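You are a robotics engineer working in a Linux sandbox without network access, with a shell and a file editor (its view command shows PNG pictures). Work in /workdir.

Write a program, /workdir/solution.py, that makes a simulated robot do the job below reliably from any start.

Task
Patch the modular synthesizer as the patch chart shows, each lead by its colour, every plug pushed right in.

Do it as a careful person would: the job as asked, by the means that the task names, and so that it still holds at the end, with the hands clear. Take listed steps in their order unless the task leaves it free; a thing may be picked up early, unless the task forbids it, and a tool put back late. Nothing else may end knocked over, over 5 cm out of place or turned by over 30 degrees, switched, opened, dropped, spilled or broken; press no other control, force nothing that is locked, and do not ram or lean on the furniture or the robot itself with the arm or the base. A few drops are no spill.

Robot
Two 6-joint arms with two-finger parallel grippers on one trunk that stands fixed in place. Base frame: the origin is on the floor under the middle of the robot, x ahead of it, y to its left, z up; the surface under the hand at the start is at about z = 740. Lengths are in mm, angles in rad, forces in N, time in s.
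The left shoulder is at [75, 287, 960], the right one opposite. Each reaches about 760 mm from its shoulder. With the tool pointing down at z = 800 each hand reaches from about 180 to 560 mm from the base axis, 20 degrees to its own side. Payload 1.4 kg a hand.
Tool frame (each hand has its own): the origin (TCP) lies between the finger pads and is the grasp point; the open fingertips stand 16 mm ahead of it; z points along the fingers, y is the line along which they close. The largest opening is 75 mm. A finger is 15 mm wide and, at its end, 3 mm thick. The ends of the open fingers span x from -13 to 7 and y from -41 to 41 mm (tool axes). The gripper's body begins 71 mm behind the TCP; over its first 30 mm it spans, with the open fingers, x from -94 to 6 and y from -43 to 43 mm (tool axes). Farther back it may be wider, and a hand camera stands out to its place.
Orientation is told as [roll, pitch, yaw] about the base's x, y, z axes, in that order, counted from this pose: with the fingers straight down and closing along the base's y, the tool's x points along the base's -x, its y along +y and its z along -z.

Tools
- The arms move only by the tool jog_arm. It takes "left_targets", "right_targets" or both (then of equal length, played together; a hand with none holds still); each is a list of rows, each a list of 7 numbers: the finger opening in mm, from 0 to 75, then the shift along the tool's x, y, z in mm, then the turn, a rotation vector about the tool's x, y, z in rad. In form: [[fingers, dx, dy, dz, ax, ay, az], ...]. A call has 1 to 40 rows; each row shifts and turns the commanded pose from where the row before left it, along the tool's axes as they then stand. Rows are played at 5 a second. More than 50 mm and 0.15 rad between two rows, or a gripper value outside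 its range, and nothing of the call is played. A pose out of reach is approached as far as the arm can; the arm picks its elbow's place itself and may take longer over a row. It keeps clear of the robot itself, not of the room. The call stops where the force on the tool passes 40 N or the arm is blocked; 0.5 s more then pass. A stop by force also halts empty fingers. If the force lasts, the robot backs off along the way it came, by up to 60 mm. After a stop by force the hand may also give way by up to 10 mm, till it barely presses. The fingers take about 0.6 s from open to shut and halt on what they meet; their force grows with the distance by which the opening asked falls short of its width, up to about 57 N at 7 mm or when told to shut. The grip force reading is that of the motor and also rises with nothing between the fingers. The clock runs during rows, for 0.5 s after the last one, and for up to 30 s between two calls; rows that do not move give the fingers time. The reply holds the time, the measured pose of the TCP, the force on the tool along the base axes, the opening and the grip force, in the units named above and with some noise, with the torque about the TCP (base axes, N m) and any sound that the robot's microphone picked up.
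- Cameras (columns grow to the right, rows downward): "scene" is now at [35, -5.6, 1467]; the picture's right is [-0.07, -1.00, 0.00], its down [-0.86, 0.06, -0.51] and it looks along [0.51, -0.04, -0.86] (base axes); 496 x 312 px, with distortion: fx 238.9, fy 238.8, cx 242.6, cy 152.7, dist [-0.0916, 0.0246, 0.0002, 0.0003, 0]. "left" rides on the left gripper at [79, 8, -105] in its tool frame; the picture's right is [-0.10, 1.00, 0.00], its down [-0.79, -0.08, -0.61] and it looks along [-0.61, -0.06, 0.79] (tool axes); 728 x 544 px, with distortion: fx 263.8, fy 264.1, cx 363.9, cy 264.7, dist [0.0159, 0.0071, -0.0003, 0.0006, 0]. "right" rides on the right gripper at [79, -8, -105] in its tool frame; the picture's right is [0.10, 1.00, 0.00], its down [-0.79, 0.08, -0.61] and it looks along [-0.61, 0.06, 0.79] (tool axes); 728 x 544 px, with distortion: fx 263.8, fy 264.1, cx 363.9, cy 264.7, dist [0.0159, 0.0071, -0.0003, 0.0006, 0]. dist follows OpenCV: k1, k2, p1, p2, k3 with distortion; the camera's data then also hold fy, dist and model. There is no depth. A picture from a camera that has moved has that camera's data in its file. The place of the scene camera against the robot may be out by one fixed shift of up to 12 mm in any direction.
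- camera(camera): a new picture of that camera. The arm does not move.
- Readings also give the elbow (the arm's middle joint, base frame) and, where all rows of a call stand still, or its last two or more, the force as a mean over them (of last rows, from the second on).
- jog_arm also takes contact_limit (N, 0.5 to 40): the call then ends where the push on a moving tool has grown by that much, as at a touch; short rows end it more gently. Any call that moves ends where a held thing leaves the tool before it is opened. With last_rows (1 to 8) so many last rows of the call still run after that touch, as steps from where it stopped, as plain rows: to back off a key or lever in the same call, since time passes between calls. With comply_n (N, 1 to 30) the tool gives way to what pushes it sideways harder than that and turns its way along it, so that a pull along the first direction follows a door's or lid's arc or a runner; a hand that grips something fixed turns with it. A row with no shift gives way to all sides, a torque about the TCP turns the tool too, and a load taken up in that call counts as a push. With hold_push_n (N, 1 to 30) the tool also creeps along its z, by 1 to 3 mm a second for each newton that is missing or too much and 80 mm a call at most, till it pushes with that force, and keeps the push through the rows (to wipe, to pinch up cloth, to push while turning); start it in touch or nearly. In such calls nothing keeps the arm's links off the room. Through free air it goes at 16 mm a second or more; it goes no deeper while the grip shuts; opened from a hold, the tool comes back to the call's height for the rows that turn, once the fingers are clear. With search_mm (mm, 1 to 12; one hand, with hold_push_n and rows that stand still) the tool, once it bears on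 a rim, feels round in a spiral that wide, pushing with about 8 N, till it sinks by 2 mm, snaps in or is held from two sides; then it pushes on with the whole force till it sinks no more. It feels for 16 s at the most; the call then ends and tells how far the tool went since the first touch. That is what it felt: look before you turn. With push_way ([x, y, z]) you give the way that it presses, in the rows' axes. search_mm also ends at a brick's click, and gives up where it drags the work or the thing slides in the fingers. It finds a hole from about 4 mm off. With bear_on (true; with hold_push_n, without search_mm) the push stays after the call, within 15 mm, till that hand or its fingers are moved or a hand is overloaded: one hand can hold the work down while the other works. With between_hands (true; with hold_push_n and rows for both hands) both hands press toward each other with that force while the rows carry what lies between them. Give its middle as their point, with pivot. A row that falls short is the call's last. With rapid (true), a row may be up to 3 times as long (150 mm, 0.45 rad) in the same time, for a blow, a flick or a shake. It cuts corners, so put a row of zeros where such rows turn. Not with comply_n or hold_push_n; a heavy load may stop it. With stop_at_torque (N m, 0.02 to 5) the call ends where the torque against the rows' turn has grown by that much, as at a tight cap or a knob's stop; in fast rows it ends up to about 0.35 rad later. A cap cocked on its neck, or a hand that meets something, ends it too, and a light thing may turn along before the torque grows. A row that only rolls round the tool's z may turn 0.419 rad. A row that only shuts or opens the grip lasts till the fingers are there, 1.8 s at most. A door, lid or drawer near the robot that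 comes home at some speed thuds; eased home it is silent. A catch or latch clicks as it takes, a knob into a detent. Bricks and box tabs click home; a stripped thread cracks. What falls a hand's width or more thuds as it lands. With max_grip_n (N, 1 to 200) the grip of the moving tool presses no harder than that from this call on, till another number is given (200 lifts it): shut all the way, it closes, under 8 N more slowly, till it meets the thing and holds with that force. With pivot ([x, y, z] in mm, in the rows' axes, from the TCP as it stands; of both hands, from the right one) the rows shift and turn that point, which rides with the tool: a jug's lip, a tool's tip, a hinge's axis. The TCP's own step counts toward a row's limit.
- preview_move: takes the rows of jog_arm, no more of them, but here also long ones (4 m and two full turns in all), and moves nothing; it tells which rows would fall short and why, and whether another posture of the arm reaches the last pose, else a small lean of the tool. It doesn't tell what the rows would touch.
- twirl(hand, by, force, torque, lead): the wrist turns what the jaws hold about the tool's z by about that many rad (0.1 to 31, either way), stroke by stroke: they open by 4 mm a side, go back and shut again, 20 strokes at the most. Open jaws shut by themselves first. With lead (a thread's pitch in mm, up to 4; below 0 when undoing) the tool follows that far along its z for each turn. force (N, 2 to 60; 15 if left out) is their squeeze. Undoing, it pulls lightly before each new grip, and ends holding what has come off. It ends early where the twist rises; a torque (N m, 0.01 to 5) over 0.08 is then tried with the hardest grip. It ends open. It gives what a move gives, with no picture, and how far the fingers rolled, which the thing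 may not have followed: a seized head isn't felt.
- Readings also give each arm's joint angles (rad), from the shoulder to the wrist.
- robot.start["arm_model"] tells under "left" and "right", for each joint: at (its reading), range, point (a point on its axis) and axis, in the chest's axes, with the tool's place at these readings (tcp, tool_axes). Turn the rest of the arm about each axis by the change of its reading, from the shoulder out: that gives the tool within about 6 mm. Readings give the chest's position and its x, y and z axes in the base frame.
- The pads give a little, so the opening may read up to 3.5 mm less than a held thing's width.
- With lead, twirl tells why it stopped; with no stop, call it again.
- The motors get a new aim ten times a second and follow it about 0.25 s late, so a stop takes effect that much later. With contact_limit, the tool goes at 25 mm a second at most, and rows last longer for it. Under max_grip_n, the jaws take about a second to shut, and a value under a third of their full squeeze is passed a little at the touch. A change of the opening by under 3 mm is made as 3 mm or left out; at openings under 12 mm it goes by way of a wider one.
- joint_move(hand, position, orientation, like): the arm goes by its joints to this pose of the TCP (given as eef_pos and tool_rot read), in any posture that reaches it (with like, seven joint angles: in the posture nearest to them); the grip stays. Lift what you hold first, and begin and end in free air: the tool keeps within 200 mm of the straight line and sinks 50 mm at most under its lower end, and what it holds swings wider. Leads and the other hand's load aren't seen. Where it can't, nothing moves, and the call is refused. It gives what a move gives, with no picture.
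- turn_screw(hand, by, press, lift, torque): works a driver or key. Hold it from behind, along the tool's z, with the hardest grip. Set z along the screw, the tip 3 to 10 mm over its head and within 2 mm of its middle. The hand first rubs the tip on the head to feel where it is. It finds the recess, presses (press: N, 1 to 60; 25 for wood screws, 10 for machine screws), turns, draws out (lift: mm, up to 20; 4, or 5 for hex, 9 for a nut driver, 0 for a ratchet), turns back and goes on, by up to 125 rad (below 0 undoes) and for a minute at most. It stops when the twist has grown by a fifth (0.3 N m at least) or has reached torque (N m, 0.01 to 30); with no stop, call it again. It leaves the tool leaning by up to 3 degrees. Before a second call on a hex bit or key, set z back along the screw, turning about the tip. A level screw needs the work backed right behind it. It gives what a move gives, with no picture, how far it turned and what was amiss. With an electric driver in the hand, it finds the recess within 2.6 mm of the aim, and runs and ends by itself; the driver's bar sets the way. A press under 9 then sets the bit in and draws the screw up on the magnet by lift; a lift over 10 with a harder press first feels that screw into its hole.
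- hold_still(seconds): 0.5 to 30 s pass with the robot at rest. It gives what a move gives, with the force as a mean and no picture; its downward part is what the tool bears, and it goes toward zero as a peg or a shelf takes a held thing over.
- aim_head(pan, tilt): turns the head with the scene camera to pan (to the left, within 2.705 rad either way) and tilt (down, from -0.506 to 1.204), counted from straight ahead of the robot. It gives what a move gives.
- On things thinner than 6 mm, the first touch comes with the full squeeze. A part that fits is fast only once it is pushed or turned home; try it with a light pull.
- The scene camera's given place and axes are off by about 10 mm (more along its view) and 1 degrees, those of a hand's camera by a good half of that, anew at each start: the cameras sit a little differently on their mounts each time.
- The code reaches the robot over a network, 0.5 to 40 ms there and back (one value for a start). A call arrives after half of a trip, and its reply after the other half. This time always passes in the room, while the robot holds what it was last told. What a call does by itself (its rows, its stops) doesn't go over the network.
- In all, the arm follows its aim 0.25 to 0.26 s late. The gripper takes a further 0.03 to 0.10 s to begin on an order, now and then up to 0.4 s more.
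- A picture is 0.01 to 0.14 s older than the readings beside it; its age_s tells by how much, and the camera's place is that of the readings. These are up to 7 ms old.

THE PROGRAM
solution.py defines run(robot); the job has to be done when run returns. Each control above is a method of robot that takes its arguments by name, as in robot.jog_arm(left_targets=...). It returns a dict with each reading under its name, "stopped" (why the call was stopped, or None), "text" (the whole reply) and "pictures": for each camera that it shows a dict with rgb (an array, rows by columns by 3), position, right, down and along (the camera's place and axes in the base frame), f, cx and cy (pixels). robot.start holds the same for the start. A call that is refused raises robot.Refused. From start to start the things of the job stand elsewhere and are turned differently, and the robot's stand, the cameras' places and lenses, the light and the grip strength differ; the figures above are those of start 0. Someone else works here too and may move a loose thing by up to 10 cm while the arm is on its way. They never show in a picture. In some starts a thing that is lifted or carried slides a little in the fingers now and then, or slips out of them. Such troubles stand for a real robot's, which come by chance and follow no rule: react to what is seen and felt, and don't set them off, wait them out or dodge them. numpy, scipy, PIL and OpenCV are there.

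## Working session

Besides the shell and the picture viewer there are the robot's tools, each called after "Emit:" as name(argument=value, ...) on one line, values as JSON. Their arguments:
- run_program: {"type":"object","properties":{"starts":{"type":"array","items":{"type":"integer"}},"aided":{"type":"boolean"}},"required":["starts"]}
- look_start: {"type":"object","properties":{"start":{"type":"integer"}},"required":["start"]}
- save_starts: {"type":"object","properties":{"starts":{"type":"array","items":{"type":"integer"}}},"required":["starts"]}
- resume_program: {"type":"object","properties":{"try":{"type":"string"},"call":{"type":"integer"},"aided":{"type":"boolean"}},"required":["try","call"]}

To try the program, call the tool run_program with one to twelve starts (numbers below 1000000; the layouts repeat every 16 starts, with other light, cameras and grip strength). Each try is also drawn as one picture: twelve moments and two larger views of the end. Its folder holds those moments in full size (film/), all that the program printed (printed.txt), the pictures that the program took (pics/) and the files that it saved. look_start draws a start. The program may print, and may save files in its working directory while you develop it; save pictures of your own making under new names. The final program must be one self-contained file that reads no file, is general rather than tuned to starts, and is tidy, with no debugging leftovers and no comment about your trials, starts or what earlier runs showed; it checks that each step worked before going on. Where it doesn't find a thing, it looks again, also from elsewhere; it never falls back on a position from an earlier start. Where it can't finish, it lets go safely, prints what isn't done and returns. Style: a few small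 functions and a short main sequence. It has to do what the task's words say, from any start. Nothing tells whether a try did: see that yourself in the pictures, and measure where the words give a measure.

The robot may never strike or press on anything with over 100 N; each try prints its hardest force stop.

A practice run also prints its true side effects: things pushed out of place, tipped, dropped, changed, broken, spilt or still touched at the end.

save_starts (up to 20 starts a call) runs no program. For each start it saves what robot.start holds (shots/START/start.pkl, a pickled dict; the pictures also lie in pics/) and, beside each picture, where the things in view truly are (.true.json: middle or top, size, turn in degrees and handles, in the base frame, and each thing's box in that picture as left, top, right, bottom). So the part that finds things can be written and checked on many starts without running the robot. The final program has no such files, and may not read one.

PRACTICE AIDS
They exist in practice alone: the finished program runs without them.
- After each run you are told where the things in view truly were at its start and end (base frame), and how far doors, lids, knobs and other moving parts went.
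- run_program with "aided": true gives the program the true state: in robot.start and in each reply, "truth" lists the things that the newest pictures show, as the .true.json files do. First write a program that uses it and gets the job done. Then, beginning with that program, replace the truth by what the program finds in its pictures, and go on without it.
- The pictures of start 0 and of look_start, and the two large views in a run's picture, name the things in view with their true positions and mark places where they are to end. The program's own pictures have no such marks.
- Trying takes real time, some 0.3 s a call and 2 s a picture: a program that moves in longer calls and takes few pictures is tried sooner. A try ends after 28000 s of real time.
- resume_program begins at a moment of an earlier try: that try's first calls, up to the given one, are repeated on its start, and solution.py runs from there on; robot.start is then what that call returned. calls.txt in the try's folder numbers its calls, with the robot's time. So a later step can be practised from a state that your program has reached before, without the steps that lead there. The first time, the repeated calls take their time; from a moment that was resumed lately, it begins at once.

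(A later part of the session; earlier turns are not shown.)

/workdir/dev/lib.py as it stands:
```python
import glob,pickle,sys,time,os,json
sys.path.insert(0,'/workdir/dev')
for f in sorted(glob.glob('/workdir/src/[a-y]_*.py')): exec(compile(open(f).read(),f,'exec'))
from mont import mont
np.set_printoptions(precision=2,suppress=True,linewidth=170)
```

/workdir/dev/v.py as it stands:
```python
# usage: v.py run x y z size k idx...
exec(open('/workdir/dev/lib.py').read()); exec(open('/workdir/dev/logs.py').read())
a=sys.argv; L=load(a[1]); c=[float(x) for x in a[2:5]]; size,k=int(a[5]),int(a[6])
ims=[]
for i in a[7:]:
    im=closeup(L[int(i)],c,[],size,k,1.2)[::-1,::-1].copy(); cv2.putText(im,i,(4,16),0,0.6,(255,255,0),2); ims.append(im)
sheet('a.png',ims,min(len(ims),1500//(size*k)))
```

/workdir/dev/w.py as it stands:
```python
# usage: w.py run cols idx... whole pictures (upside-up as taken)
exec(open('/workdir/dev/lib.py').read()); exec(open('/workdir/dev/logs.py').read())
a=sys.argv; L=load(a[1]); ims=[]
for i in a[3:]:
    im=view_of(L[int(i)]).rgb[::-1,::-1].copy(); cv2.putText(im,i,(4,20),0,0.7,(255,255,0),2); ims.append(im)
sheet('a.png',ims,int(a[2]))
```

Emit:
run_program(starts=[62,43,32,40,41,38,44,34,36,37,39,47], aided=true)

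```text
start 62: the program ran to its end; ended at 2586 s after 844 calls; force stops 0; side effects: none; picture: runs/046_start62/film.png
truly, at the start (base frame, mm): red patch lead middle [565.0, 161.0, 743.0]; red plug middle [609.0, 74.0, 745.0], turned -165.0 degrees; red plug middle [568.0, 64.0, 745.0], turned -167.0 degrees; yellow patch lead middle [351.0, 203.0, 747.0]; yellow plug middle [255.0, 221.0, 745.0], turned 64.0 degrees; yellow plug middle [273.0, 259.0, 746.0], turned 64.0 degrees; blue patch lead middle [586.0, 431.0, 743.0]; blue plug middle [671.0, 385.0, 745.0], turned -131.0 degrees; blue plug middle [644.0, 353.0, 745.0], turned -131.0 degrees; green patch lead middle [326.0, 420.0, 743.0]; green plug middle [232.0, 441.0, 745.0], turned 62.0 degrees; green plug middle [249.0, 479.0, 745.0], turned 66.0 degrees; pink patch lead middle [342.0, 223.0, 743.0]; pink plug middle [407.0, 151.0, 745.0], turned -150.0 degrees; pink plug middle [371.0, 130.0, 745.0], turned -150.0 degrees; modular synthesizer middle [487.0, 326.0, 770.0], turned -40.0 degrees
truly, at the end (base frame, mm): red patch lead middle [356.0, 389.0, 854.0]; red plug middle [317.0, 397.0, 801.0], turned -165.0 degrees; yellow patch lead middle [407.0, 348.0, 833.0]; yellow plug middle [482.0, 317.0, 801.0], turned -154.0 degrees; yellow plug middle [349.0, 373.0, 801.0], turned -134.0 degrees; blue patch lead middle [487.0, 304.0, 879.0]; blue plug middle [412.0, 324.0, 801.0], turned -174.0 degrees; blue plug middle [545.0, 268.0, 801.0], turned 105.0 degrees; green patch lead middle [600.0, 237.0, 842.0]; green plug middle [570.0, 201.0, 801.0], turned 179.0 degrees; green plug middle [538.0, 226.0, 801.0], turned 71.0 degrees; pink patch lead middle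 [559.0, 249.0, 830.0]; pink plug middle [475.0, 275.0, 801.0], turned 109.0 degrees; pink plug middle [609.0, 219.0, 801.0], turned 20.0 degrees; full reel middle [191.0, 572.0, 746.0], turned -45.0 degrees; modular synthesizer middle [484.0, 319.0, 770.0], turned -38.0 degrees
The red lead is plugged in.
The yellow lead is plugged in.
The blue lead is plugged in.
The pink lead is plugged in.
The green lead is plugged in.
real s 2057 cpu 197

start 43: the program ran to its end; ended at 1704 s after 545 calls; force stops 0; side effects: none; picture: runs/046_start43/film.png
truly, at the start (base frame, mm): red patch lead middle [375.0, -249.0, 744.0]; red plug middle [454.0, -313.0, 745.0], turned -138.0 degrees; red plug middle [418.0, -331.0, 745.0], turned -140.0 degrees; yellow patch lead middle [312.0, 139.0, 743.0]; yellow plug middle [325.0, 235.0, 745.0], turned -20.0 degrees; yellow plug middle [364.0, 221.0, 745.0], turned -20.0 degrees; blue patch lead middle [636.0, -151.0, 743.0]; blue plug middle [676.0, -240.0, 745.0], turned -168.0 degrees; blue plug middle [634.0, -249.0, 745.0], turned -168.0 degrees; green patch lead middle [412.0, -15.0, 743.0]; green plug middle [364.0, 70.0, 745.0], turned 17.0 degrees; green plug middle [404.0, 83.0, 745.0], turned 17.0 degrees; pink patch lead middle [343.0, -195.0, 744.0]; pink plug middle [321.0, -289.0, 745.0], turned 158.0 degrees; pink plug middle [290.0, -275.0, 745.0], turned 159.0 degrees; roller cap middle [310.0, 296.0, 746.0], turned -90.0 degrees
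truly, at the end (base frame, mm): red patch lead middle [544.0, 77.0, 827.0]; red plug middle [493.0, 139.0, 801.0], turned 80.0 degrees; red plug middle [524.0, 36.0, 801.0], turned 7.0 degrees; yellow patch lead middle [528.0, 31.0, 882.0]; yellow plug middle [519.0, -43.0, 801.0], turned 69.0 degrees; yellow plug middle [491.0, 99.0, 801.0], turned 94.0 degrees; blue patch lead middle [514.0, -58.0, 831.0]; blue plug middle [485.0, 19.0, 801.0], turned 48.0 degrees; blue plug middle [514.0, -123.0, 801.0], turned -5.0 degrees; green patch lead middle [501.0, -130.0, 841.0]; green plug middle [474.0, -141.0, 801.0], turned -171.0 degrees; green plug middle [472.0, -181.0, 801.0], turned 104.0 degrees; pink patch lead middle [509.0, -131.0, 885.0]; pink plug middle [508.0, -203.0, 801.0], turned 17.0 degrees; pink plug middle [480.0, -61.0, 801.0], turned 74.0 degrees; speed knob middle [308.0, 465.0, 748.0], turned -40.0 degrees
The red lead is plugged in.
The yellow lead is plugged in.
The blue lead is plugged in.
The pink lead is plugged in.
The green lead is plugged in.
real s 1399 cpu 146

start 32: the program ran to its end; ended at 1418 s after 473 calls; force stops 0; side effects: none; picture: runs/046_start32/film.png
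truly, at the start (base frame, mm): red patch lead middle [386.0, -170.0, 743.0]; red plug middle [430.0, -256.0, 745.0], turned -166.0 degrees; red plug middle [389.0, -267.0, 745.0], turned -166.0 degrees; yellow patch lead middle [354.0, 64.0, 745.0]; yellow plug middle [288.0, 134.0, 746.0], turned 31.0 degrees; yellow plug middle [325.0, 157.0, 745.0], turned 30.0 degrees; blue patch lead middle [688.0, 13.0, 743.0]; blue plug middle [700.0, -84.0, 745.0], turned 175.0 degrees; blue plug middle [658.0, -80.0, 745.0], turned 175.0 degrees; green patch lead middle [353.0, 40.0, 744.0]; green plug middle [379.0, 137.0, 746.0], turned -26.0 degrees; green plug middle [409.0, 115.0, 746.0], turned -23.0 degrees; pink patch lead middle [312.0, 35.0, 745.0]; pink plug middle [326.0, -61.0, 746.0], turned 179.0 degrees; pink plug middle [293.0, -59.0, 745.0], turned -178.0 degrees; roller cap middle [310.0, 346.0, 746.0], turned -90.0 degrees
truly, at the end (base frame, mm): red patch lead middle [488.0, 88.0, 817.0]; red plug middle [499.0, 144.0, 801.0], turned 88.0 degrees; red plug middle [526.0, 41.0, 801.0], turned 124.0 degrees; yellow patch lead middle [485.0, 29.0, 824.0]; yellow plug middle [495.0, 104.0, 801.0], turned 61.0 degrees; yellow plug middle [518.0, -39.0, 801.0], turned 96.0 degrees; blue patch lead middle [497.0, -62.0, 832.0]; blue plug middle [486.0, 24.0, 801.0], turned 34.0 degrees; blue plug middle [510.0, -119.0, 801.0], turned 90.0 degrees; green patch lead middle [484.0, -133.0, 832.0]; green plug middle [466.0, -174.0, 801.0], turned -102.0 degrees; green plug middle [470.0, -135.0, 801.0], turned -28.0 degrees; pink patch lead middle [503.0, -133.0, 831.0]; pink plug middle [478.0, -55.0, 801.0], turned 76.0 degrees; pink plug middle [501.0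, -198.0, 801.0], turned -13.0 degrees; speed knob middle [308.0, 515.0, 748.0], turned -40.0 degrees
The red lead is plugged in.
The yellow lead is plugged in.
The blue lead is plugged in.
The pink lead is plugged in.
The green lead is plugged in.
real s 1267 cpu 121

start 40: the program ran to its end; ended at 2757 s after 1009 calls; force stops 1, the hardest at 40 N; side effects: none; picture: runs/046_start40/film.png
truly, at the start (base frame, mm): red patch lead middle [402.0, -123.0, 743.0]; red plug middle [424.0, -218.0, 745.0], turned -179.0 degrees; red plug middle [382.0, -218.0, 745.0], turned -179.0 degrees; yellow patch lead middle [276.0, 141.0, 743.0]; yellow plug middle [274.0, 238.0, 745.0], turned -11.0 degrees; yellow plug middle [315.0, 230.0, 745.0], turned -11.0 degrees; blue patch lead middle [665.0, 36.0, 743.0]; blue plug middle [686.0, -59.0, 745.0], turned -180.0 degrees; green patch lead middle [294.0, 52.0, 744.0]; green plug middle [270.0, 145.0, 746.0], turned 1.0 degrees; green plug middle [313.0, 149.0, 745.0], turned 1.0 degrees; pink patch lead middle [349.0, -47.0, 743.0]; pink plug middle [351.0, -144.0, 745.0], turned 169.0 degrees; pink plug middle [310.0, -136.0, 745.0], turned 169.0 degrees; roller cap middle [310.0, 346.0, 746.0], turned -90.0 degrees; reel nut middle [375.0, 360.0, 748.0], turned -90.0 degrees
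truly, at the end (base frame, mm): red patch lead middle [501.0, 95.0, 824.0]; red plug middle [511.0, 154.0, 801.0], turned 96.0 degrees; red plug middle [529.0, 49.0, 801.0], turned 110.0 degrees; yellow patch lead middle [525.0, 42.0, 884.0]; yellow plug middle [513.0, -29.0, 801.0], turned 50.0 degrees; yellow plug middle [503.0, 115.0, 801.0], turned 63.0 degrees; blue patch lead middle [455.0, -39.0, 807.0]; blue plug middle [488.0, 37.0, 801.0], turned 30.0 degrees; blue plug middle [498.0, -108.0, 801.0], turned 82.0 degrees; green patch lead middle [327.0, 79.0, 745.0]; green plug middle [352.0, 168.0, 756.0], turned -28.0 degrees; green plug middle [345.0, 170.0, 745.0], turned 3.0 degrees; pink patch lead middle [524.0, -108.0, 859.0]; pink plug middle [482.0, -186.0, 801.0], turned 104.0 degrees; pink plug middle [472.0, -41.0, 801.0], turned 102.0 degrees; speed knob middle [308.0, 515.0, 748.0], turned -40.0 degrees
The red lead is plugged in.
The yellow lead is NOT plugged in as the chart shows.
The blue lead is plugged in.
The pink lead is plugged in.
The green lead is NOT plugged in as the chart shows.
real s 1986 cpu 407

start 41: the program ran to its end; ended at 1445 s after 477 calls; force stops 0; side effects: none; picture: runs/046_start41/film.png
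truly, at the start (base frame, mm): red patch lead middle [389.0, -62.0, 744.0]; red plug middle [431.0, -151.0, 745.0], turned -164.0 degrees; red plug middle [399.0, -156.0, 746.0], turned -163.0 degrees; yellow patch lead middle [350.0, 179.0, 743.0]; yellow plug middle [288.0, 253.0, 745.0], turned 27.0 degrees; yellow plug middle [326.0, 273.0, 745.0], turned 27.0 degrees; blue patch lead middle [695.0, 89.0, 743.0]; blue plug middle [692.0, -8.0, 745.0], turned 166.0 degrees; green patch lead middle [424.0, 190.0, 743.0]; green plug middle [400.0, 284.0, 745.0], turned 2.0 degrees; green plug middle [442.0, 286.0, 745.0], turned 2.0 degrees; pink patch lead middle [388.0, -143.0, 743.0]; pink plug middle [407.0, -239.0, 745.0], turned 179.0 degrees; pink plug middle [365.0, -238.0, 745.0], turned -180.0 degrees; roller cap middle [310.0, 396.0, 746.0], turned -90.0 degrees; reel nut middle [375.0, 410.0, 748.0], turned -90.0 degrees
truly, at the end (base frame, mm): red patch lead middle [545.0, 201.0, 886.0]; red plug middle [538.0, 136.0, 801.0], turned 125.0 degrees; red plug middle [511.0, 239.0, 801.0], turned 121.0 degrees; yellow patch lead middle [494.0, 126.0, 861.0]; yellow plug middle [507.0, 200.0, 801.0], turned 64.0 degrees; yellow plug middle [529.0, 56.0, 801.0], turned 132.0 degrees; blue patch lead middle [516.0, 43.0, 831.0]; blue plug middle [498.0, 120.0, 801.0], turned 57.0 degrees; blue plug middle [521.0, -23.0, 801.0], turned 15.0 degrees; green patch lead middle [471.0, -82.0, 817.0]; green plug middle [481.0, -39.0, 801.0], turned 54.0 degrees; green plug middle [476.0, -79.0, 801.0], turned 74.0 degrees; pink patch lead middle [485.0, -29.0, 828.0]; pink plug middle [490.0, 40.0, 801.0], turned 76.0 degrees; pink plug middle [512.0,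 -103.0, 801.0], turned 119.0 degrees; roller cap middle [310.0, 500.0, 746.0], turned -90.0 degrees
The red lead is plugged in.
The yellow lead is plugged in.
The blue lead is plugged in.
The pink lead is plugged in.
The green lead is plugged in.
real s 1222 cpu 129

start 38: the program ran to its end; ended at 2236 s after 693 calls; force stops 1, the hardest at 40 N; side effects: none; picture: runs/046_start38/film.png
truly, at the start (base frame, mm): red patch lead middle [500.0, -140.0, 743.0]; red plug middle [518.0, -236.0, 745.0], turned 177.0 degrees; red plug middle [476.0, -233.0, 745.0], turned 179.0 degrees; yellow patch lead middle [283.0, 240.0, 743.0]; yellow plug middle [295.0, 336.0, 745.0], turned -20.0 degrees; yellow plug middle [335.0, 322.0, 745.0], turned -20.0 degrees; blue patch lead middle [655.0, 76.0, 743.0]; blue plug middle [688.0, -16.0, 745.0], turned -172.0 degrees; blue plug middle [647.0, -21.0, 745.0], turned -172.0 degrees; green patch lead middle [437.0, 99.0, 743.0]; green plug middle [381.0, 179.0, 745.0], turned 22.0 degrees; green plug middle [420.0, 195.0, 745.0], turned 22.0 degrees; pink patch lead middle [390.0, -81.0, 743.0]; pink plug middle [365.0, -175.0, 745.0], turned 153.0 degrees; pink plug middle [327.0, -156.0, 745.0], turned 153.0 degrees; modular synthesizer middle [529.0, 87.0, 770.0], turned -87.0 degrees
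truly, at the end (base frame, mm): red patch lead middle [471.0, 229.0, 817.0]; yellow patch lead middle [502.0, 156.0, 885.0]; yellow plug middle [499.0, 87.0, 801.0], turned 54.0 degrees; blue patch lead middle [499.0, 65.0, 828.0]; blue plug middle [466.0, 150.0, 801.0], turned 95.0 degrees; blue plug middle [491.0, 7.0, 801.0], turned -13.0 degrees; green patch lead middle [498.0, -6.0, 847.0]; green plug middle [448.0, -49.0, 801.0], turned 107.0 degrees; green plug middle [452.0, -9.0, 801.0], turned 107.0 degrees; pink patch lead middle [452.0, -3.0, 820.0]; pink plug middle [459.0, 70.0, 801.0], turned 83.0 degrees; pink plug middle [484.0, -72.0, 801.0], turned 122.0 degrees; speed knob middle [308.0, 565.0, 748.0], turned -40.0 degrees; reel nut middle [375.0, 410.0, 748.0], turned -90.0 degrees; reel platter middle [383.0, 500.0, 745.0], turned -90.0 degrees; head cover middle [370.0, 610.0, 752.0], turned -96.0 degrees
The red lead is plugged in.
The yellow lead is plugged in.
The blue lead is plugged in.
The pink lead is plugged in.
The green lead is plugged in.
real s 1806 cpu 194

start 44: the program ran to its end; ended at 1389 s after 458 calls; force stops 0; side effects: none; picture: runs/046_start44/film.png
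truly, at the start (base frame, mm): red patch lead middle [360.0, -16.0, 746.0]; red plug middle [425.0, -89.0, 746.0], turned -151.0 degrees; red plug middle [387.0, -109.0, 746.0], turned -153.0 degrees; yellow patch lead middle [274.0, 54.0, 743.0]; yellow plug middle [286.0, 150.0, 745.0], turned -19.0 degrees; yellow plug middle [326.0, 136.0, 745.0], turned -19.0 degrees; blue patch lead middle [667.0, -22.0, 743.0]; blue plug middle [689.0, -116.0, 745.0], turned -179.0 degrees; green patch lead middle [421.0, 51.0, 743.0]; green plug middle [383.0, 141.0, 745.0], turned 10.0 degrees; green plug middle [425.0, 149.0, 745.0], turned 10.0 degrees; pink patch lead middle [360.0, -66.0, 743.0]; pink plug middle [334.0, -159.0, 745.0], turned 151.0 degrees; pink plug middle [296.0, -140.0, 745.0], turned 152.0 degrees; modular synthesizer middle [545.0, 15.0, 770.0], turned -87.0 degrees; roller cap middle [310.0, 346.0, 746.0], turned -90.0 degrees
truly, at the end (base frame, mm): red patch lead middle [548.0, 165.0, 872.0]; red plug middle [529.0, 94.0, 801.0], turned 127.0 degrees; red plug middle [495.0, 196.0, 801.0], turned 105.0 degrees; yellow patch lead middle [540.0, 90.0, 877.0]; yellow plug middle [525.0, 15.0, 801.0], turned 67.0 degrees; yellow plug middle [493.0, 156.0, 801.0], turned 65.0 degrees; blue patch lead middle [540.0, 8.0, 876.0]; blue plug middle [522.0, -65.0, 801.0], turned 97.0 degrees; blue plug middle [490.0, 76.0, 801.0], turned 55.0 degrees; green patch lead middle [458.0, -110.0, 818.0]; green plug middle [483.0, -83.0, 801.0], turned 46.0 degrees; green plug middle [482.0, -124.0, 801.0], turned 82.0 degrees; pink patch lead middle [529.0, -71.0, 878.0]; pink plug middle [487.0, -4.0, 801.0], turned -135.0 degrees; pink plug middle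 [519.0, -145.0, 801.0], turned -117.0 degrees; speed knob middle [308.0, 515.0, 748.0], turned -40.0 degrees
The red lead is plugged in.
The yellow lead is plugged in.
The blue lead is plugged in.
The pink lead is plugged in.
The green lead is plugged in.
real s 1171 cpu 116

start 34: the program ran to its end; ended at 1356 s after 440 calls; force stops 0; side effects: none; picture: runs/046_start34/film.png
truly, at the start (base frame, mm): red patch lead middle [440.0, -222.0, 742.0]; red plug middle [465.0, -315.0, 745.0], turned -152.0 degrees; yellow patch lead middle [321.0, 42.0, 743.0]; yellow plug middle [289.0, 134.0, 745.0], turned 7.0 degrees; yellow plug middle [330.0, 139.0, 745.0], turned 7.0 degrees; blue patch lead middle [694.0, -53.0, 743.0]; blue plug middle [679.0, -151.0, 745.0], turned 152.0 degrees; blue plug middle [642.0, -132.0, 745.0], turned 152.0 degrees; green patch lead middle [384.0, 87.0, 743.0]; green plug middle [362.0, 183.0, 745.0], turned 0.0 degrees; green plug middle [404.0, 183.0, 745.0], turned 0.0 degrees; pink patch lead middle [303.0, -111.0, 743.0]; pink plug middle [345.0, -199.0, 745.0], turned -167.0 degrees; pink plug middle [304.0, -209.0, 745.0], turned -167.0 degrees; speed knob middle [308.0, 465.0, 748.0], turned -40.0 degrees; roller cap middle [310.0, 400.0, 746.0], turned -90.0 degrees
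truly, at the end (base frame, mm): red patch lead middle [504.0, 82.0, 819.0]; red plug middle [510.0, 41.0, 801.0], turned 83.0 degrees; yellow patch lead middle [520.0, 33.0, 878.0]; yellow plug middle [509.0, -39.0, 801.0], turned 71.0 degrees; yellow plug middle [473.0, 101.0, 801.0], turned 79.0 degrees; blue patch lead middle [517.0, -41.0, 880.0]; blue plug middle [509.0, -119.0, 801.0], turned 104.0 degrees; blue plug middle [472.0, 21.0, 801.0], turned 66.0 degrees; green patch lead middle [446.0, -156.0, 815.0]; green plug middle [470.0, -138.0, 801.0], turned 58.0 degrees; green plug middle [470.0, -178.0, 801.0], turned 81.0 degrees; pink patch lead middle [485.0, -137.0, 878.0]; pink plug middle [471.0, -59.0, 801.0], turned 53.0 degrees; pink plug middle [508.0, -199.0, 801.0], turned 104.0 degrees; speed knob middle [308.0, 465.0, 748.0], turned -40.0 degrees; head cover middle [370.0, 510.0, 752.0], turned -96.0 degrees
The red lead is plugged in.
The yellow lead is plugged in.
The blue lead is plugged in.
The pink lead is plugged in.
The green lead is plugged in.
real s 1184 cpu 122

start 36: the program ran to its end; ended at 1394 s after 469 calls; force stops 1, the hardest at 40 N; side effects: none; picture: runs/046_start36/film.png
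truly, at the start (base frame, mm): red patch lead middle [412.0, 20.0, 743.0]; red plug middle [405.0, -77.0, 745.0], turned 164.0 degrees; red plug middle [365.0, -65.0, 745.0], turned 164.0 degrees; yellow patch lead middle [339.0, 203.0, 743.0]; yellow plug middle [352.0, 299.0, 745.0], turned -20.0 degrees; yellow plug middle [391.0, 285.0, 745.0], turned -20.0 degrees; blue patch lead middle [698.0, -86.0, 743.0]; blue plug middle [683.0, -183.0, 745.0], turned 155.0 degrees; green patch lead middle [376.0, 103.0, 743.0]; green plug middle [381.0, 200.0, 745.0], turned -15.0 degrees; green plug middle [421.0, 189.0, 745.0], turned -15.0 degrees; pink patch lead middle [505.0, -181.0, 743.0]; pink plug middle [469.0, -271.0, 745.0], turned 146.0 degrees; pink plug middle [434.0, -248.0, 745.0], turned 146.0 degrees; roller cap middle [310.0, 346.0, 746.0], turned -90.0 degrees; reel nut middle [375.0, 360.0, 748.0], turned -90.0 degrees
truly, at the end (base frame, mm): red patch lead middle [540.0, 118.0, 830.0]; red plug middle [499.0, 182.0, 801.0], turned 87.0 degrees; red plug middle [537.0, 82.0, 801.0], turned 2.0 degrees; yellow patch lead middle [504.0, 64.0, 827.0]; yellow plug middle [499.0, 142.0, 801.0], turned 70.0 degrees; yellow plug middle [538.0, 3.0, 801.0], turned 98.0 degrees; blue patch lead middle [546.0, 0.0, 881.0]; blue plug middle [538.0, -77.0, 801.0], turned 66.0 degrees; blue plug middle [499.0, 62.0, 801.0], turned 76.0 degrees; green patch lead middle [477.0, -120.0, 814.0]; green plug middle [501.0, -98.0, 801.0], turned 57.0 degrees; green plug middle [501.0, -138.0, 801.0], turned 77.0 degrees; pink patch lead middle [534.0, -91.0, 825.0]; pink plug middle [500.0, -18.0, 801.0], turned 51.0 degrees; pink plug middle [539.0, -157.0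, 801.0], turned 58.0 degrees; speed knob middle [308.0, 515.0, 748.0], turned -40.0 degrees
The red lead is plugged in.
The yellow lead is plugged in.
The blue lead is plugged in.
The pink lead is plugged in.
The green lead is plugged in.
real s 1188 cpu 122

start 37: the program ran to its end; ended at 1559 s after 501 calls; force stops 0; side effects: none; picture: runs/046_start37/film.png
truly, at the start (base frame, mm): red patch lead middle [466.0, -186.0, 742.0]; red plug middle [481.0, -282.0, 745.0], turned 176.0 degrees; red plug middle [439.0, -279.0, 745.0], turned 176.0 degrees; yellow patch lead middle [387.0, 193.0, 743.0]; yellow plug middle [361.0, 286.0, 745.0], turned 3.0 degrees; yellow plug middle [403.0, 289.0, 745.0], turned 3.0 degrees; blue patch lead middle [662.0, -101.0, 743.0]; blue plug middle [681.0, -197.0, 745.0], turned 179.0 degrees; blue plug middle [639.0, -196.0, 745.0], turned 179.0 degrees; green patch lead middle [383.0, -4.0, 744.0]; green plug middle [387.0, 94.0, 745.0], turned -15.0 degrees; green plug middle [428.0, 82.0, 745.0], turned -15.0 degrees; pink patch lead middle [350.0, -50.0, 743.0]; pink plug middle [321.0, -142.0, 745.0], turned 152.0 degrees; pink plug middle [285.0, -122.0, 745.0], turned 151.0 degrees; roller cap middle [310.0, 450.0, 746.0], turned -90.0 degrees
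truly, at the end (base frame, mm): red patch lead middle [544.0, 121.0, 832.0]; red plug middle [513.0, 66.0, 801.0], turned -12.0 degrees; red plug middle [485.0, 170.0, 801.0], turned -18.0 degrees; yellow patch lead middle [479.0, 55.0, 827.0]; yellow plug middle [481.0, 130.0, 801.0], turned 70.0 degrees; yellow plug middle [505.0, -13.0, 801.0], turned 89.0 degrees; blue patch lead middle [494.0, -30.0, 831.0]; blue plug middle [473.0, 50.0, 801.0], turned 48.0 degrees; blue plug middle [497.0, -93.0, 801.0], turned 2.0 degrees; green patch lead middle [486.0, -96.0, 846.0]; green plug middle [458.0, -109.0, 801.0], turned -167.0 degrees; green plug middle [454.0, -149.0, 801.0], turned 44.0 degrees; pink patch lead middle [457.0, -101.0, 820.0]; pink plug middle [465.0, -30.0, 801.0], turned 79.0 degrees; pink plug middle [489.0, -173.0, 801.0], turned 113.0 degrees; speed knob middle [308.0, 515.0, 748.0], turned -40.0 degrees
The red lead is plugged in.
The yellow lead is plugged in.
The blue lead is plugged in.
The pink lead is plugged in.
The green lead is plugged in.
real s 1320 cpu 132

start 39: the program ran to its end; ended at 1464 s after 507 calls; force stops 0; side effects: none; picture: runs/046_start39/film.png
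truly, at the start (base frame, mm): red patch lead middle [455.0, -196.0, 743.0]; red plug middle [503.0, -280.0, 745.0], turned -163.0 degrees; red plug middle [463.0, -292.0, 745.0], turned -163.0 degrees; yellow patch lead middle [315.0, 93.0, 743.0]; yellow plug middle [287.0, 186.0, 745.0], turned 4.0 degrees; yellow plug middle [329.0, 189.0, 745.0], turned 4.0 degrees; blue patch lead middle [686.0, -91.0, 743.0]; blue plug middle [688.0, -188.0, 745.0], turned 169.0 degrees; blue plug middle [647.0, -180.0, 745.0], turned 169.0 degrees; green patch lead middle [360.0, -25.0, 743.0]; green plug middle [358.0, 73.0, 745.0], turned -11.0 degrees; green plug middle [400.0, 65.0, 745.0], turned -11.0 degrees; pink patch lead middle [423.0, -162.0, 744.0]; pink plug middle [384.0, -251.0, 746.0], turned 147.0 degrees; pink plug middle [352.0, -228.0, 745.0], turned 144.0 degrees; roller cap middle [310.0, 346.0, 746.0], turned -90.0 degrees
truly, at the end (base frame, mm): red patch lead middle [558.0, 150.0, 832.0]; red plug middle [499.0, 205.0, 801.0], turned 52.0 degrees; red plug middle [537.0, 105.0, 801.0], turned 63.0 degrees; yellow patch lead middle [550.0, 98.0, 877.0]; yellow plug middle [537.0, 25.0, 801.0], turned 120.0 degrees; yellow plug middle [499.0, 165.0, 801.0], turned 79.0 degrees; blue patch lead middle [553.0, 18.0, 875.0]; blue plug middle [537.0, -55.0, 801.0], turned 83.0 degrees; blue plug middle [499.0, 84.0, 801.0], turned 58.0 degrees; green patch lead middle [490.0, -96.0, 826.0]; green plug middle [500.0, -75.0, 801.0], turned 159.0 degrees; green plug middle [499.0, -116.0, 801.0], turned 119.0 degrees; pink patch lead middle [506.0, -70.0, 829.0]; pink plug middle [499.0, 5.0, 801.0], turned 60.0 degrees; pink plug middle [537.0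, -136.0, 801.0], turned 118.0 degrees; speed knob middle [308.0, 515.0, 748.0], turned -40.0 degrees
The red lead is plugged in.
The yellow lead is plugged in.
The blue lead is plugged in.
The pink lead is plugged in.
The green lead is plugged in.
real s 1271 cpu 127

start 47: the program ran to its end; ended at 1833 s after 650 calls; force stops 0; side effects: none; picture: runs/046_start47/film.png
truly, at the start (base frame, mm): red patch lead middle [473.0, -153.0, 743.0]; red plug middle [503.0, -247.0, 745.0], turned -179.0 degrees; red plug middle [461.0, -247.0, 745.0], turned -179.0 degrees; yellow patch lead middle [402.0, 212.0, 743.0]; yellow plug middle [334.0, 281.0, 745.0], turned 32.0 degrees; yellow plug middle [369.0, 304.0, 745.0], turned 32.0 degrees; blue patch lead middle [669.0, -87.0, 743.0]; green patch lead middle [408.0, 105.0, 743.0]; green plug middle [362.0, 192.0, 745.0], turned 15.0 degrees; green plug middle [405.0, 202.0, 746.0], turned 14.0 degrees; pink patch lead middle [395.0, -188.0, 743.0]; pink plug middle [409.0, -284.0, 745.0], turned 177.0 degrees; pink plug middle [368.0, -281.0, 745.0], turned 177.0 degrees; roller cap middle [310.0, 346.0, 746.0], turned -90.0 degrees; reel nut middle [375.0, 360.0, 748.0], turned -90.0 degrees; roller cap middle [310.0, 398.0, 746.0], turned -90.0 degrees
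truly, at the end (base frame, mm): red patch lead middle [558.0, 159.0, 838.0]; red plug middle [533.0, 109.0, 801.0], turned 63.0 degrees; yellow patch lead middle [510.0, 99.0, 829.0]; yellow plug middle [491.0, 166.0, 801.0], turned 79.0 degrees; yellow plug middle [539.0, 29.0, 801.0], turned 87.0 degrees; blue patch lead middle [549.0, 24.0, 880.0]; blue plug middle [545.0, -51.0, 801.0], turned 72.0 degrees; blue plug middle [497.0, 86.0, 801.0], turned 58.0 degrees; green patch lead middle [510.0, -68.0, 827.0]; green plug middle [509.0, -74.0, 801.0], turned 163.0 degrees; green plug middle [512.0, -113.0, 801.0], turned 106.0 degrees; pink patch lead middle [507.0, -67.0, 818.0]; pink plug middle [503.0, 6.0, 801.0], turned 52.0 degrees; pink plug middle [551.0, -130.0, 801.0], turned 119.0 degrees; speed knob middle [308.0, 515.0, 748.0], turned -40.0 degrees; head cover middle [370.0, 560.0, 752.0], turned -96.0 degrees
The red lead is plugged in.
The yellow lead is plugged in.
The blue lead is plugged in.
The pink lead is plugged in.
The green lead is plugged in.
real s 1594 cpu 143
```

```bash
cd /workdir; python3 dev/s.py 046 40 38 | cut -c1-420
```

```text
046_start40 
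 29 red: R c91 g <47H> h88/79 o1 L c89 g <63I> t5 ! p14 st <80II> t4 ! p13 st 
 97 yellow: L c90 g <117H> h74/79 o3 R+ c82 g <133I> t3 ! p13 st <148II> t4 ! p14 st 
 165 blue: s11 STOP:force@190 SLID slid[-42.4,-23.9,-5.3] R(135,6,-12) c58 g <209H> h52/64 h43/49 h59/65 h66/75 o4 L c79 g <234I> sw h79/61 h61/51 o7 R c93 g <259I> t4 ! p15 st <276II> t6 t6 t4 ! p14 st 
 315 pink: R c85 g <334H> h82/84 o2 L+ c89 g <348I> t4 ! p14 st <366II> t5 ! p13 st7:0.4/0.5 
 385 green: f- a- a- f- f- f- f- f- a- 
 415 green: f- a- a- f- f- f- f- f- a- 
 445 green: f- a- a- f- f- f- f- f- a- 
 475 green: f- a- a- f- f- f- f- f- a- 
 505 green: f- a- a- f- f- f- f- f- a- 
 535 green: f- a- a- f- f- f- f- f- a- 
 565 inspect st st st st st8:2.6/0.6 st st st st 
 580 yellow: g p0 st8:-1.9/0.6 
 597 green: a- a- a- f- f- f- f- f- a- 
 630 green: f- a- a- f- f- f- f- f- a- 
 660 green: f- a- a- f- f- f- f- f- a- 
 690 green: f- a- a- f- f- f- f- f- a- 
 720 green: f- a- a- f- f- f- f- f- a- 
 750 green: f- a- a- f- f- f- f- f- a- 
 780 inspect st st st st st8:2.3/0.6 st st st st 
 795 yellow: g p0 st8:-1.9/0.6 
 810 green: a- a- a- f- f- f- f- f- a- 
 843 green: f- a- a- f- f- f- f- f- a- 
 873 green: f- a- a- f- f- f- f- f- a- 
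 903 green: f- a- a- f- f- f- f- f- a- 
 933 green: f- a- a- f- f- f- f- f- a- 
 963 green: f- a- a- f- f- f- f- f- a- 
 993 inspect st st st st st8:2.3/0.7 st st st st 
 1009 end 2757s 8
046_start38 
 29 red: f- R(90,0,0) c74 g <51H> SLID h- h57/59 o16 h87/75 o173>50d1 h- h75/77 o3 L c89 g <84I> sw h61/88 h78/82 o7 R c83 g <107I> t6 STOP:force@125 ! p15 st <129II> t3 ! p14 st g p1 st 
 164 yellow: f- L c86 g <185H> h68/69 o5 R+ c84 g <202I> t6 ! p13 st <220II> t3 ! p14 st 
 236 blue: s15 SLID slid[-98.2,-53.3,-8.5] R(125,12,-36) c63 g <282H> h75/66 o7 L+ c88 g <297I> sw h78/63 o8 R c88 g <322I> t5 ! p14 st <341II> t5 ! p14 st SLID slid[-72.3,-39.4,-6.4] SLID slid[-49.6,-27.2,-4.8] 
 388 pink: f- R c78 g <408H> h83/77 o2 L c86 g <422I> t6 ! p15 st <442II> t3 ! p14 st 
 459 green: L(95,-6,0) c77 g <478H> h57/81 h77/77 o7 R c84 g <494I> sw h- h- h- h- h53/65 h48/52 h45/49 h- 
 545 green: L c62 G2.7 
 561 green: L c89 G4.3 
 576 green: L c81 G1.8 
 591 green: a- R c87 g <614H> h- h38/67 h- h38/81 o10 L c74 g <642I> t4 ! p14 st10:0.3/0.5 <659II> t4 ! p15 st 
 677 inspect st st st st st8:1.4/0.5 st st st st14:1.4/0.5 st st12:-1.1/0.4 
 693 end 2236s 10
```

```bash
cd /workdir && grep -n '' runs/046_start40/notes.txt | sed -n '/patch green/,+28p' | head -32 | cut -c1-200
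```

```text
225:[385 1124s] ===== patch green
226:[387 1130s]   look#69 l (170, 176, 4) [ 0.1 -0.2  0.3 -0.4 -3.1 -0.7] 5 
227:[389 1132s]   look#70 l (166, 174, 2) [ 0.2 -0.   0.4  1.1 -0.2 -0.8] 4 
228:[389 1132s] found
229:[392 1143s]   look#71 r (136, 139, 3) [ 0.3 -0.2 -0.1 -0.3  0.   0.6] 3 
230:[392 1143s] found P([-204.6 158.2 -44.5] [-26 96  7] [73]) P([-196.1 179.1 -44.5] [20 98 -1] [54])
231:[395 1153s]   look#72 l (112, 127, 1) [-0.  -0.1  0.4  0.9  0.5  0.4] 3 
232:[395 1153s] again
233:[397 1158s]   look#73 l (140, 149, 3) [-0.3  0.  -0.3 -0.1 -0.8  0.2] 3 
234:[397 1158s] found P([-204.8 159.9 -44.5] [-23 97  0] [53])
235:[399 1162s]   look#74 l (88, 152, 0) [-0.1 -0.1  0.   0.1 -0.2  0. ] 0 
236:[399 1162s] again
237:[402 1176s]   look#75 r (123, 141, 2) [ 0.2  0.1  0.   0.  -1.   0.6] 2 
238:[402 1176s] found
239:[404 1179s]   look#76 r (154, 164, 5) [ 0.1 -0.2  0.   0.1  1.9  0.8] 4 
240:[404 1179s] found
241:[407 1190s]   look#77 l (97, 112, 2) [-0.2 -0.   0.3 -0.8  0.7  1.2] 3 
242:[407 1190s] found
243:[409 1193s]   look#78 l (164, 174, 5) [ 0.2 -0.2  0.2 -0.2 -0.3 -0.7] 1 
244:[409 1193s] found
245:[411 1197s]   look#79 l (119, 133, 3) [ 0.3  0.1 -0.   0.6 -0.4 -1. ] 3 
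246:[411 1197s] found
247:[413 1200s]   look#80 l (131, 140, 0) [-0.  -0.  -0.2  1.2  0.   0.5] 1 
248:[413 1200s] found P([-204.2 159.2 -44.5] [-23 97  0] [58]) P([-191.  159.5 -44.5] [29 96 0] [58])
249:[415 1204s]   look#81 l (69, 86, 2) [ 0.2 -0.3  0.  -0.8 -2.2  0.1] 2 
250:[415 1204s] again
251:[415 1204s] ===== patch green
252:[417 1210s]   look#82 l (167, 174, 5) [ 0.1 -0.1  0.1 -0.5  0.3 -0.7] 1 
253:[419 1212s]   look#83 l (169, 175, 2) [ 0.2  0.   0.1  0.   0.5 -1.1] 2 
277:[445 1285s] ===== patch green
278:[447 1289s]   look#95 l (165, 173, 5) [ 0.1 -0.2  0.2 -0.4  0.  -0.7] 1 
279:[449 1291s]   look#96 l (169, 175, 2) [ 0.2 -0.   0.1 -0.   0.6 -0.8] 2 
```

```bash
cd /workdir && python3 dev/v.py 046_start40 -200 170 -45 110 4 70 71 72 73 74 81
```

```text
(no output)
```

View /workdir/v/a.png

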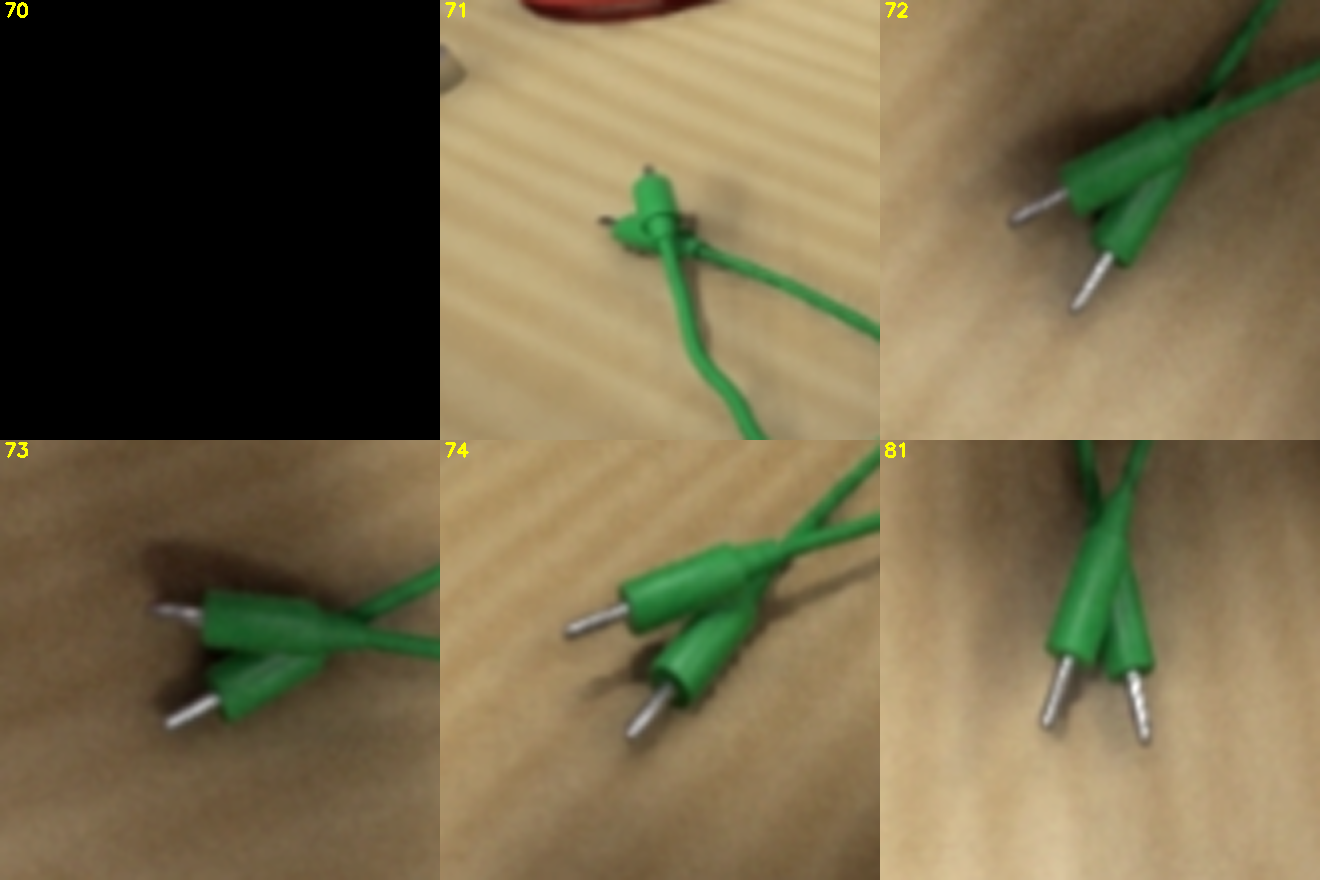

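```bash
cd /workdir && awk -F'[][ ]' '$2>=476 && $2<=642' runs/046_start38/notes.txt | cut -c1-170 | grep -v '^\[[0-9]* [0-9]*s\] standing' | head -90
```

```text
[478 1469s] ===== held green
[482 1493s]   look#84 r (156, 171, 3) [ 0.  -0.   0.1  0.4 -0.4  0.1] 0 
[484 1500s]   look#85 r (174, 190, 3) [ 0.3  0.   0.1 -0.6 -0.4 -0.5] 1 
[484 1500s] hanging P([ -86.3 -123.3 157.2] [ 18 49 -85] [57 81])
[486 1508s]   look#86 r (51, 64, 0) [0.1 0.1 0.4 0.3 1.  0.4] 3 
[486 1508s] hanging P([ -86.5 -123.  156.8] [ 18 49 -85] [55 77 77])
[486 1508s] offers [   7.2   12.    24.2   68.1  520.2  695.7 2353.  1579.4] 14.9
[486 1508s] grasp right P([ -86.5 -123.  156.8] [ 18 49 -85] [55 77 77]) [ 60. 162.   0.]
[488 1516s]   look#87 r (0, 0, 0) UNPLACED
[488 1516s] close P([ -85.8 -121.7 155.4] [ 18 51 -84] [16 17 21 84])
[488 1516s]       true [-2.5 -0.7  0.7] tilt 31 est 33
[494 1534s] down P([4.2 0.2 8.6] [87 0 50] [16 17 21 84]) gap 9.4
[494 1534s] ===== plug_in green
[497 1552s] release 0.9
[505 1584s]   look#88 l (45, 67, 1) UNPLACED
[507 1590s]   look#89 l (166, 172, 0) [ 0.5  0.1 -0.3  0.2 -0.9  0.3] 4 
[507 1590s] hanging
[509 1597s]   look#90 l (0, 0, 0) UNPLACED
[509 1597s] hanging
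[514 1630s]   look#91 l (25, 55, 0) UNPLACED
[516 1636s]   look#92 l (164, 170, 0) [ 0.3  0.2 -0.1  0.2 -1.2  0.2] 2 
[516 1636s] hanging
[518 1643s]   look#93 l (0, 0, 0) UNPLACED
[518 1643s] hanging
[524 1682s]   look#94 l (51, 55, 1) [ 0.1  0.1  0.1 -0.2 -0.1 -0.3] 1 
[526 1688s]   look#95 l (144, 151, 2) [ 0.4  0.1 -0.1 -0.2 -1.4 -0.4] 3 
[526 1688s] hanging P([ -55.3 -139.9 207.2] [-21 43 -88] [53 65])
[528 1694s]   look#96 l (0, 0, 0) UNPLACED
[528 1694s] hanging P([ -53.1 -139.4 208.2] [-32 58 -75] [44 48 52])
[534 1735s]   look#97 l (48, 66, 1) [ 0.2 -0.1  0.1  0.1 -0.3 -0.4] 1 
[536 1740s]   look#98 l (166, 172, 0) [ 0.3  0.1 -0.2  0.6 -0.7  0.1] 2 
[536 1740s] hanging P([-119.1 -66.3 180.3] [ 11 -45 -88] [45 49])
[538 1747s]   look#99 l (0, 0, 0) UNPLACED
[538 1747s] hanging
[545 1789s] ===== patch green
[547 1794s]   look#100 l (155, 171, 2) [-0.   0.1  0.3 -0.2 -0.5  0.1] 1 
[549 1796s]   look#101 l (162, 174, 0) [-0.   0.1  0.3  0.8  0.  -0.1] 2 
[549 1796s] found P([-202.8 -109.4 -44.5] [-97 -26  0] [88]) P([ -76.3 -116.1 -44.5] [ 75 -67  0] [57])
[551 1801s]   look#102 l (63, 79, 3) [ 0.1  0.   0.3  1.5 -0.2 -2.1] 6 
[551 1801s] again P([-203.6 -107.  -41.1] [-89 -41 -21] [83 90])
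[551 1801s] strain 0.0
[551 1801s] grasp left P([-203.6 -107.  -41.1] [-89 -41 -21] [83 90]) [60.  0.  0.]
[553 1807s]   look#103 l (31, 34, 1) UNPLACED
[553 1807s] close P([-205. -107.7 -41.9] [-90 -41 -16] [15 23 62])
[553 1807s]       true [-6.1  0.7  0.3] tilt 75 est 81
[559 1820s] down P([ 2.6 2.3 12.9] [87 1 50] [15 23 62]) gap 2.7
[561 1825s] ===== patch green
[563 1830s]   look#104 l (157, 169, 3) [ 0.1  0.  -0.3 -1.6 -1.8 -0.1] 5 
[565 1832s]   look#105 l (158, 172, 0) [ 0.1  0.   0.   0.9  0.7 -0. ] 1 
[565 1832s] found P([-224.5 -107.4 -44.5] [-91 -41  0] [90]) P([ -86. -120.  -44.5] [ 90 -39 -22] [67])
[567 1836s]   look#106 l (57, 73, 4) [ 0.1  0.   0.2  1.6  0.4 -1.8] 5 
[567 1836s] again P([-224.9 -107.  -44.1] [-91 -41  0] [90 90]) P([ -88.6 -117.5 -41.7] [ 90 -39 -20] [64 83])
[567 1836s] strain 0.0
[567 1836s] grasp left P([-224.9 -107.  -44.1] [-91 -41  0] [90 90]) [60.  0.  0.]
[569 1844s]   look#107 l (5, 5, 0) UNPLACED
[569 1844s] close P([-225.2 -107.1 -44.3] [-92 -40  0] [26 28 89])
[569 1844s]       true [-1.   0.7  0.3] tilt 90 est 90
[574 1855s] down P([ 1.5 -0.8 16.9] [87 0 50] [26 28 89]) gap 4.3
[576 1861s] ===== patch green
[578 1865s]   look#108 l (157, 170, 2) [ 0.2  0.2 -0.4 -1.3 -1.6  0.3] 6 
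[580 1867s]   look#109 l (158, 172, 0) [0.1 0.1 0.1 0.5 0.8 0.1] 1 
[580 1867s] found P([-245.5 -100.9 -44.5] [-99 -13  0] [88]) P([ -83.7 -118.4 -44.5] [ 88 -41 -23] [63])
[582 1872s]   look#110 l (33, 50, 3) UNPLACED
[582 1872s] again P([-246. -101.  -44.5] [-99 -13 -1] [88 68]) P([ -84.5 -117.5 -43.6] [ 89 -42 -18] [60 80])
[582 1872s] strain 0.0
[582 1872s] grasp left P([-246. -101.  -44.5] [-99 -13 -1] [88 68]) [60.  0.  0.]
[584 1878s]   look#111 l (9, 9, 0) UNPLACED
[584 1878s] close P([-246.3 -100.5 -44.4] [-99 -11  0] [25 21 81])
[584 1878s]       true [ 0.5  1.7 -0.6] tilt 90 est 90
[589 1888s] down P([ 1.1 0.4 17.4] [87 0 50] [25 21 81]) gap 1.8
[591 1894s] ===== patch green
[593 1898s]   look#112 l (157, 169, 2) [ 0.2  0.3 -0.1 -1.1 -1.7 -0. ] 4 
[595 1901s]   look#113 l (157, 172, 0) [0.1 0.  0.1 0.5 0.9 0.1] 1 
[595 1901s] found P([ -86.1 -121.7 -44.5] [ 99 -13 -10] [67])
[597 1905s]   look#114 l (84, 92, 3) [ 0.4 -0.1  0.2 -0.6 -0.1 -0.6] 3 
[597 1905s] again
[600 1918s]   look#115 r (106, 116, 2) [ 0.3  0.  -0.2  0.1 -0.1 -0. ] 2 
[600 1918s] found P([ -87. -118.  -44.5] [ 97 -26  0] [85])
[602 1922s]   look#116 r (141, 153, 3) [-0.2 -0.3 -0.3  0.   0.4  0.9] 4 
[602 1922s] again P([ -88.4 -119.7 -42.1] [ 97 -24  0] [83 91])
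[602 1922s] strain 1.2
[602 1922s] grasp right P([ -88.4 -119.7 -42.1] [ 97 -24  0] [83 91]) [60.  0.  0.]
[604 1929s]   look#117 r (53, 68, 5) [-0.1 -0.2 -0.3  2.1 -1.5 -0.3] 6 
[604 1929s] close P([ -88. -119.6 -42.6] [ 98 -14 -12] [25 27 87])
[604 1929s]       true [-1.4 -0.1 -0.2] tilt 80 est 83
[610 1943s] down P([ 0.8 1.3 12. ] [86 -3 50] [25 27 87]) gap 9.7
[614 1963s] ===== held green
[619 1990s]   look#118 l (52, 55, 2) [ 0.1  0.  -0.2  0.1  0.4 -0.3] 1 
[621 1995s]   look#119 l (166, 171, 0) [ 0.3  0.1 -0.3 -0.5  0.5  0.4] 3 
[621 1995s] hanging
```

```bash
cd /workdir && python3 dev/w.py 046_start38 2 88 89 95 118
```

```text
(no output)
```

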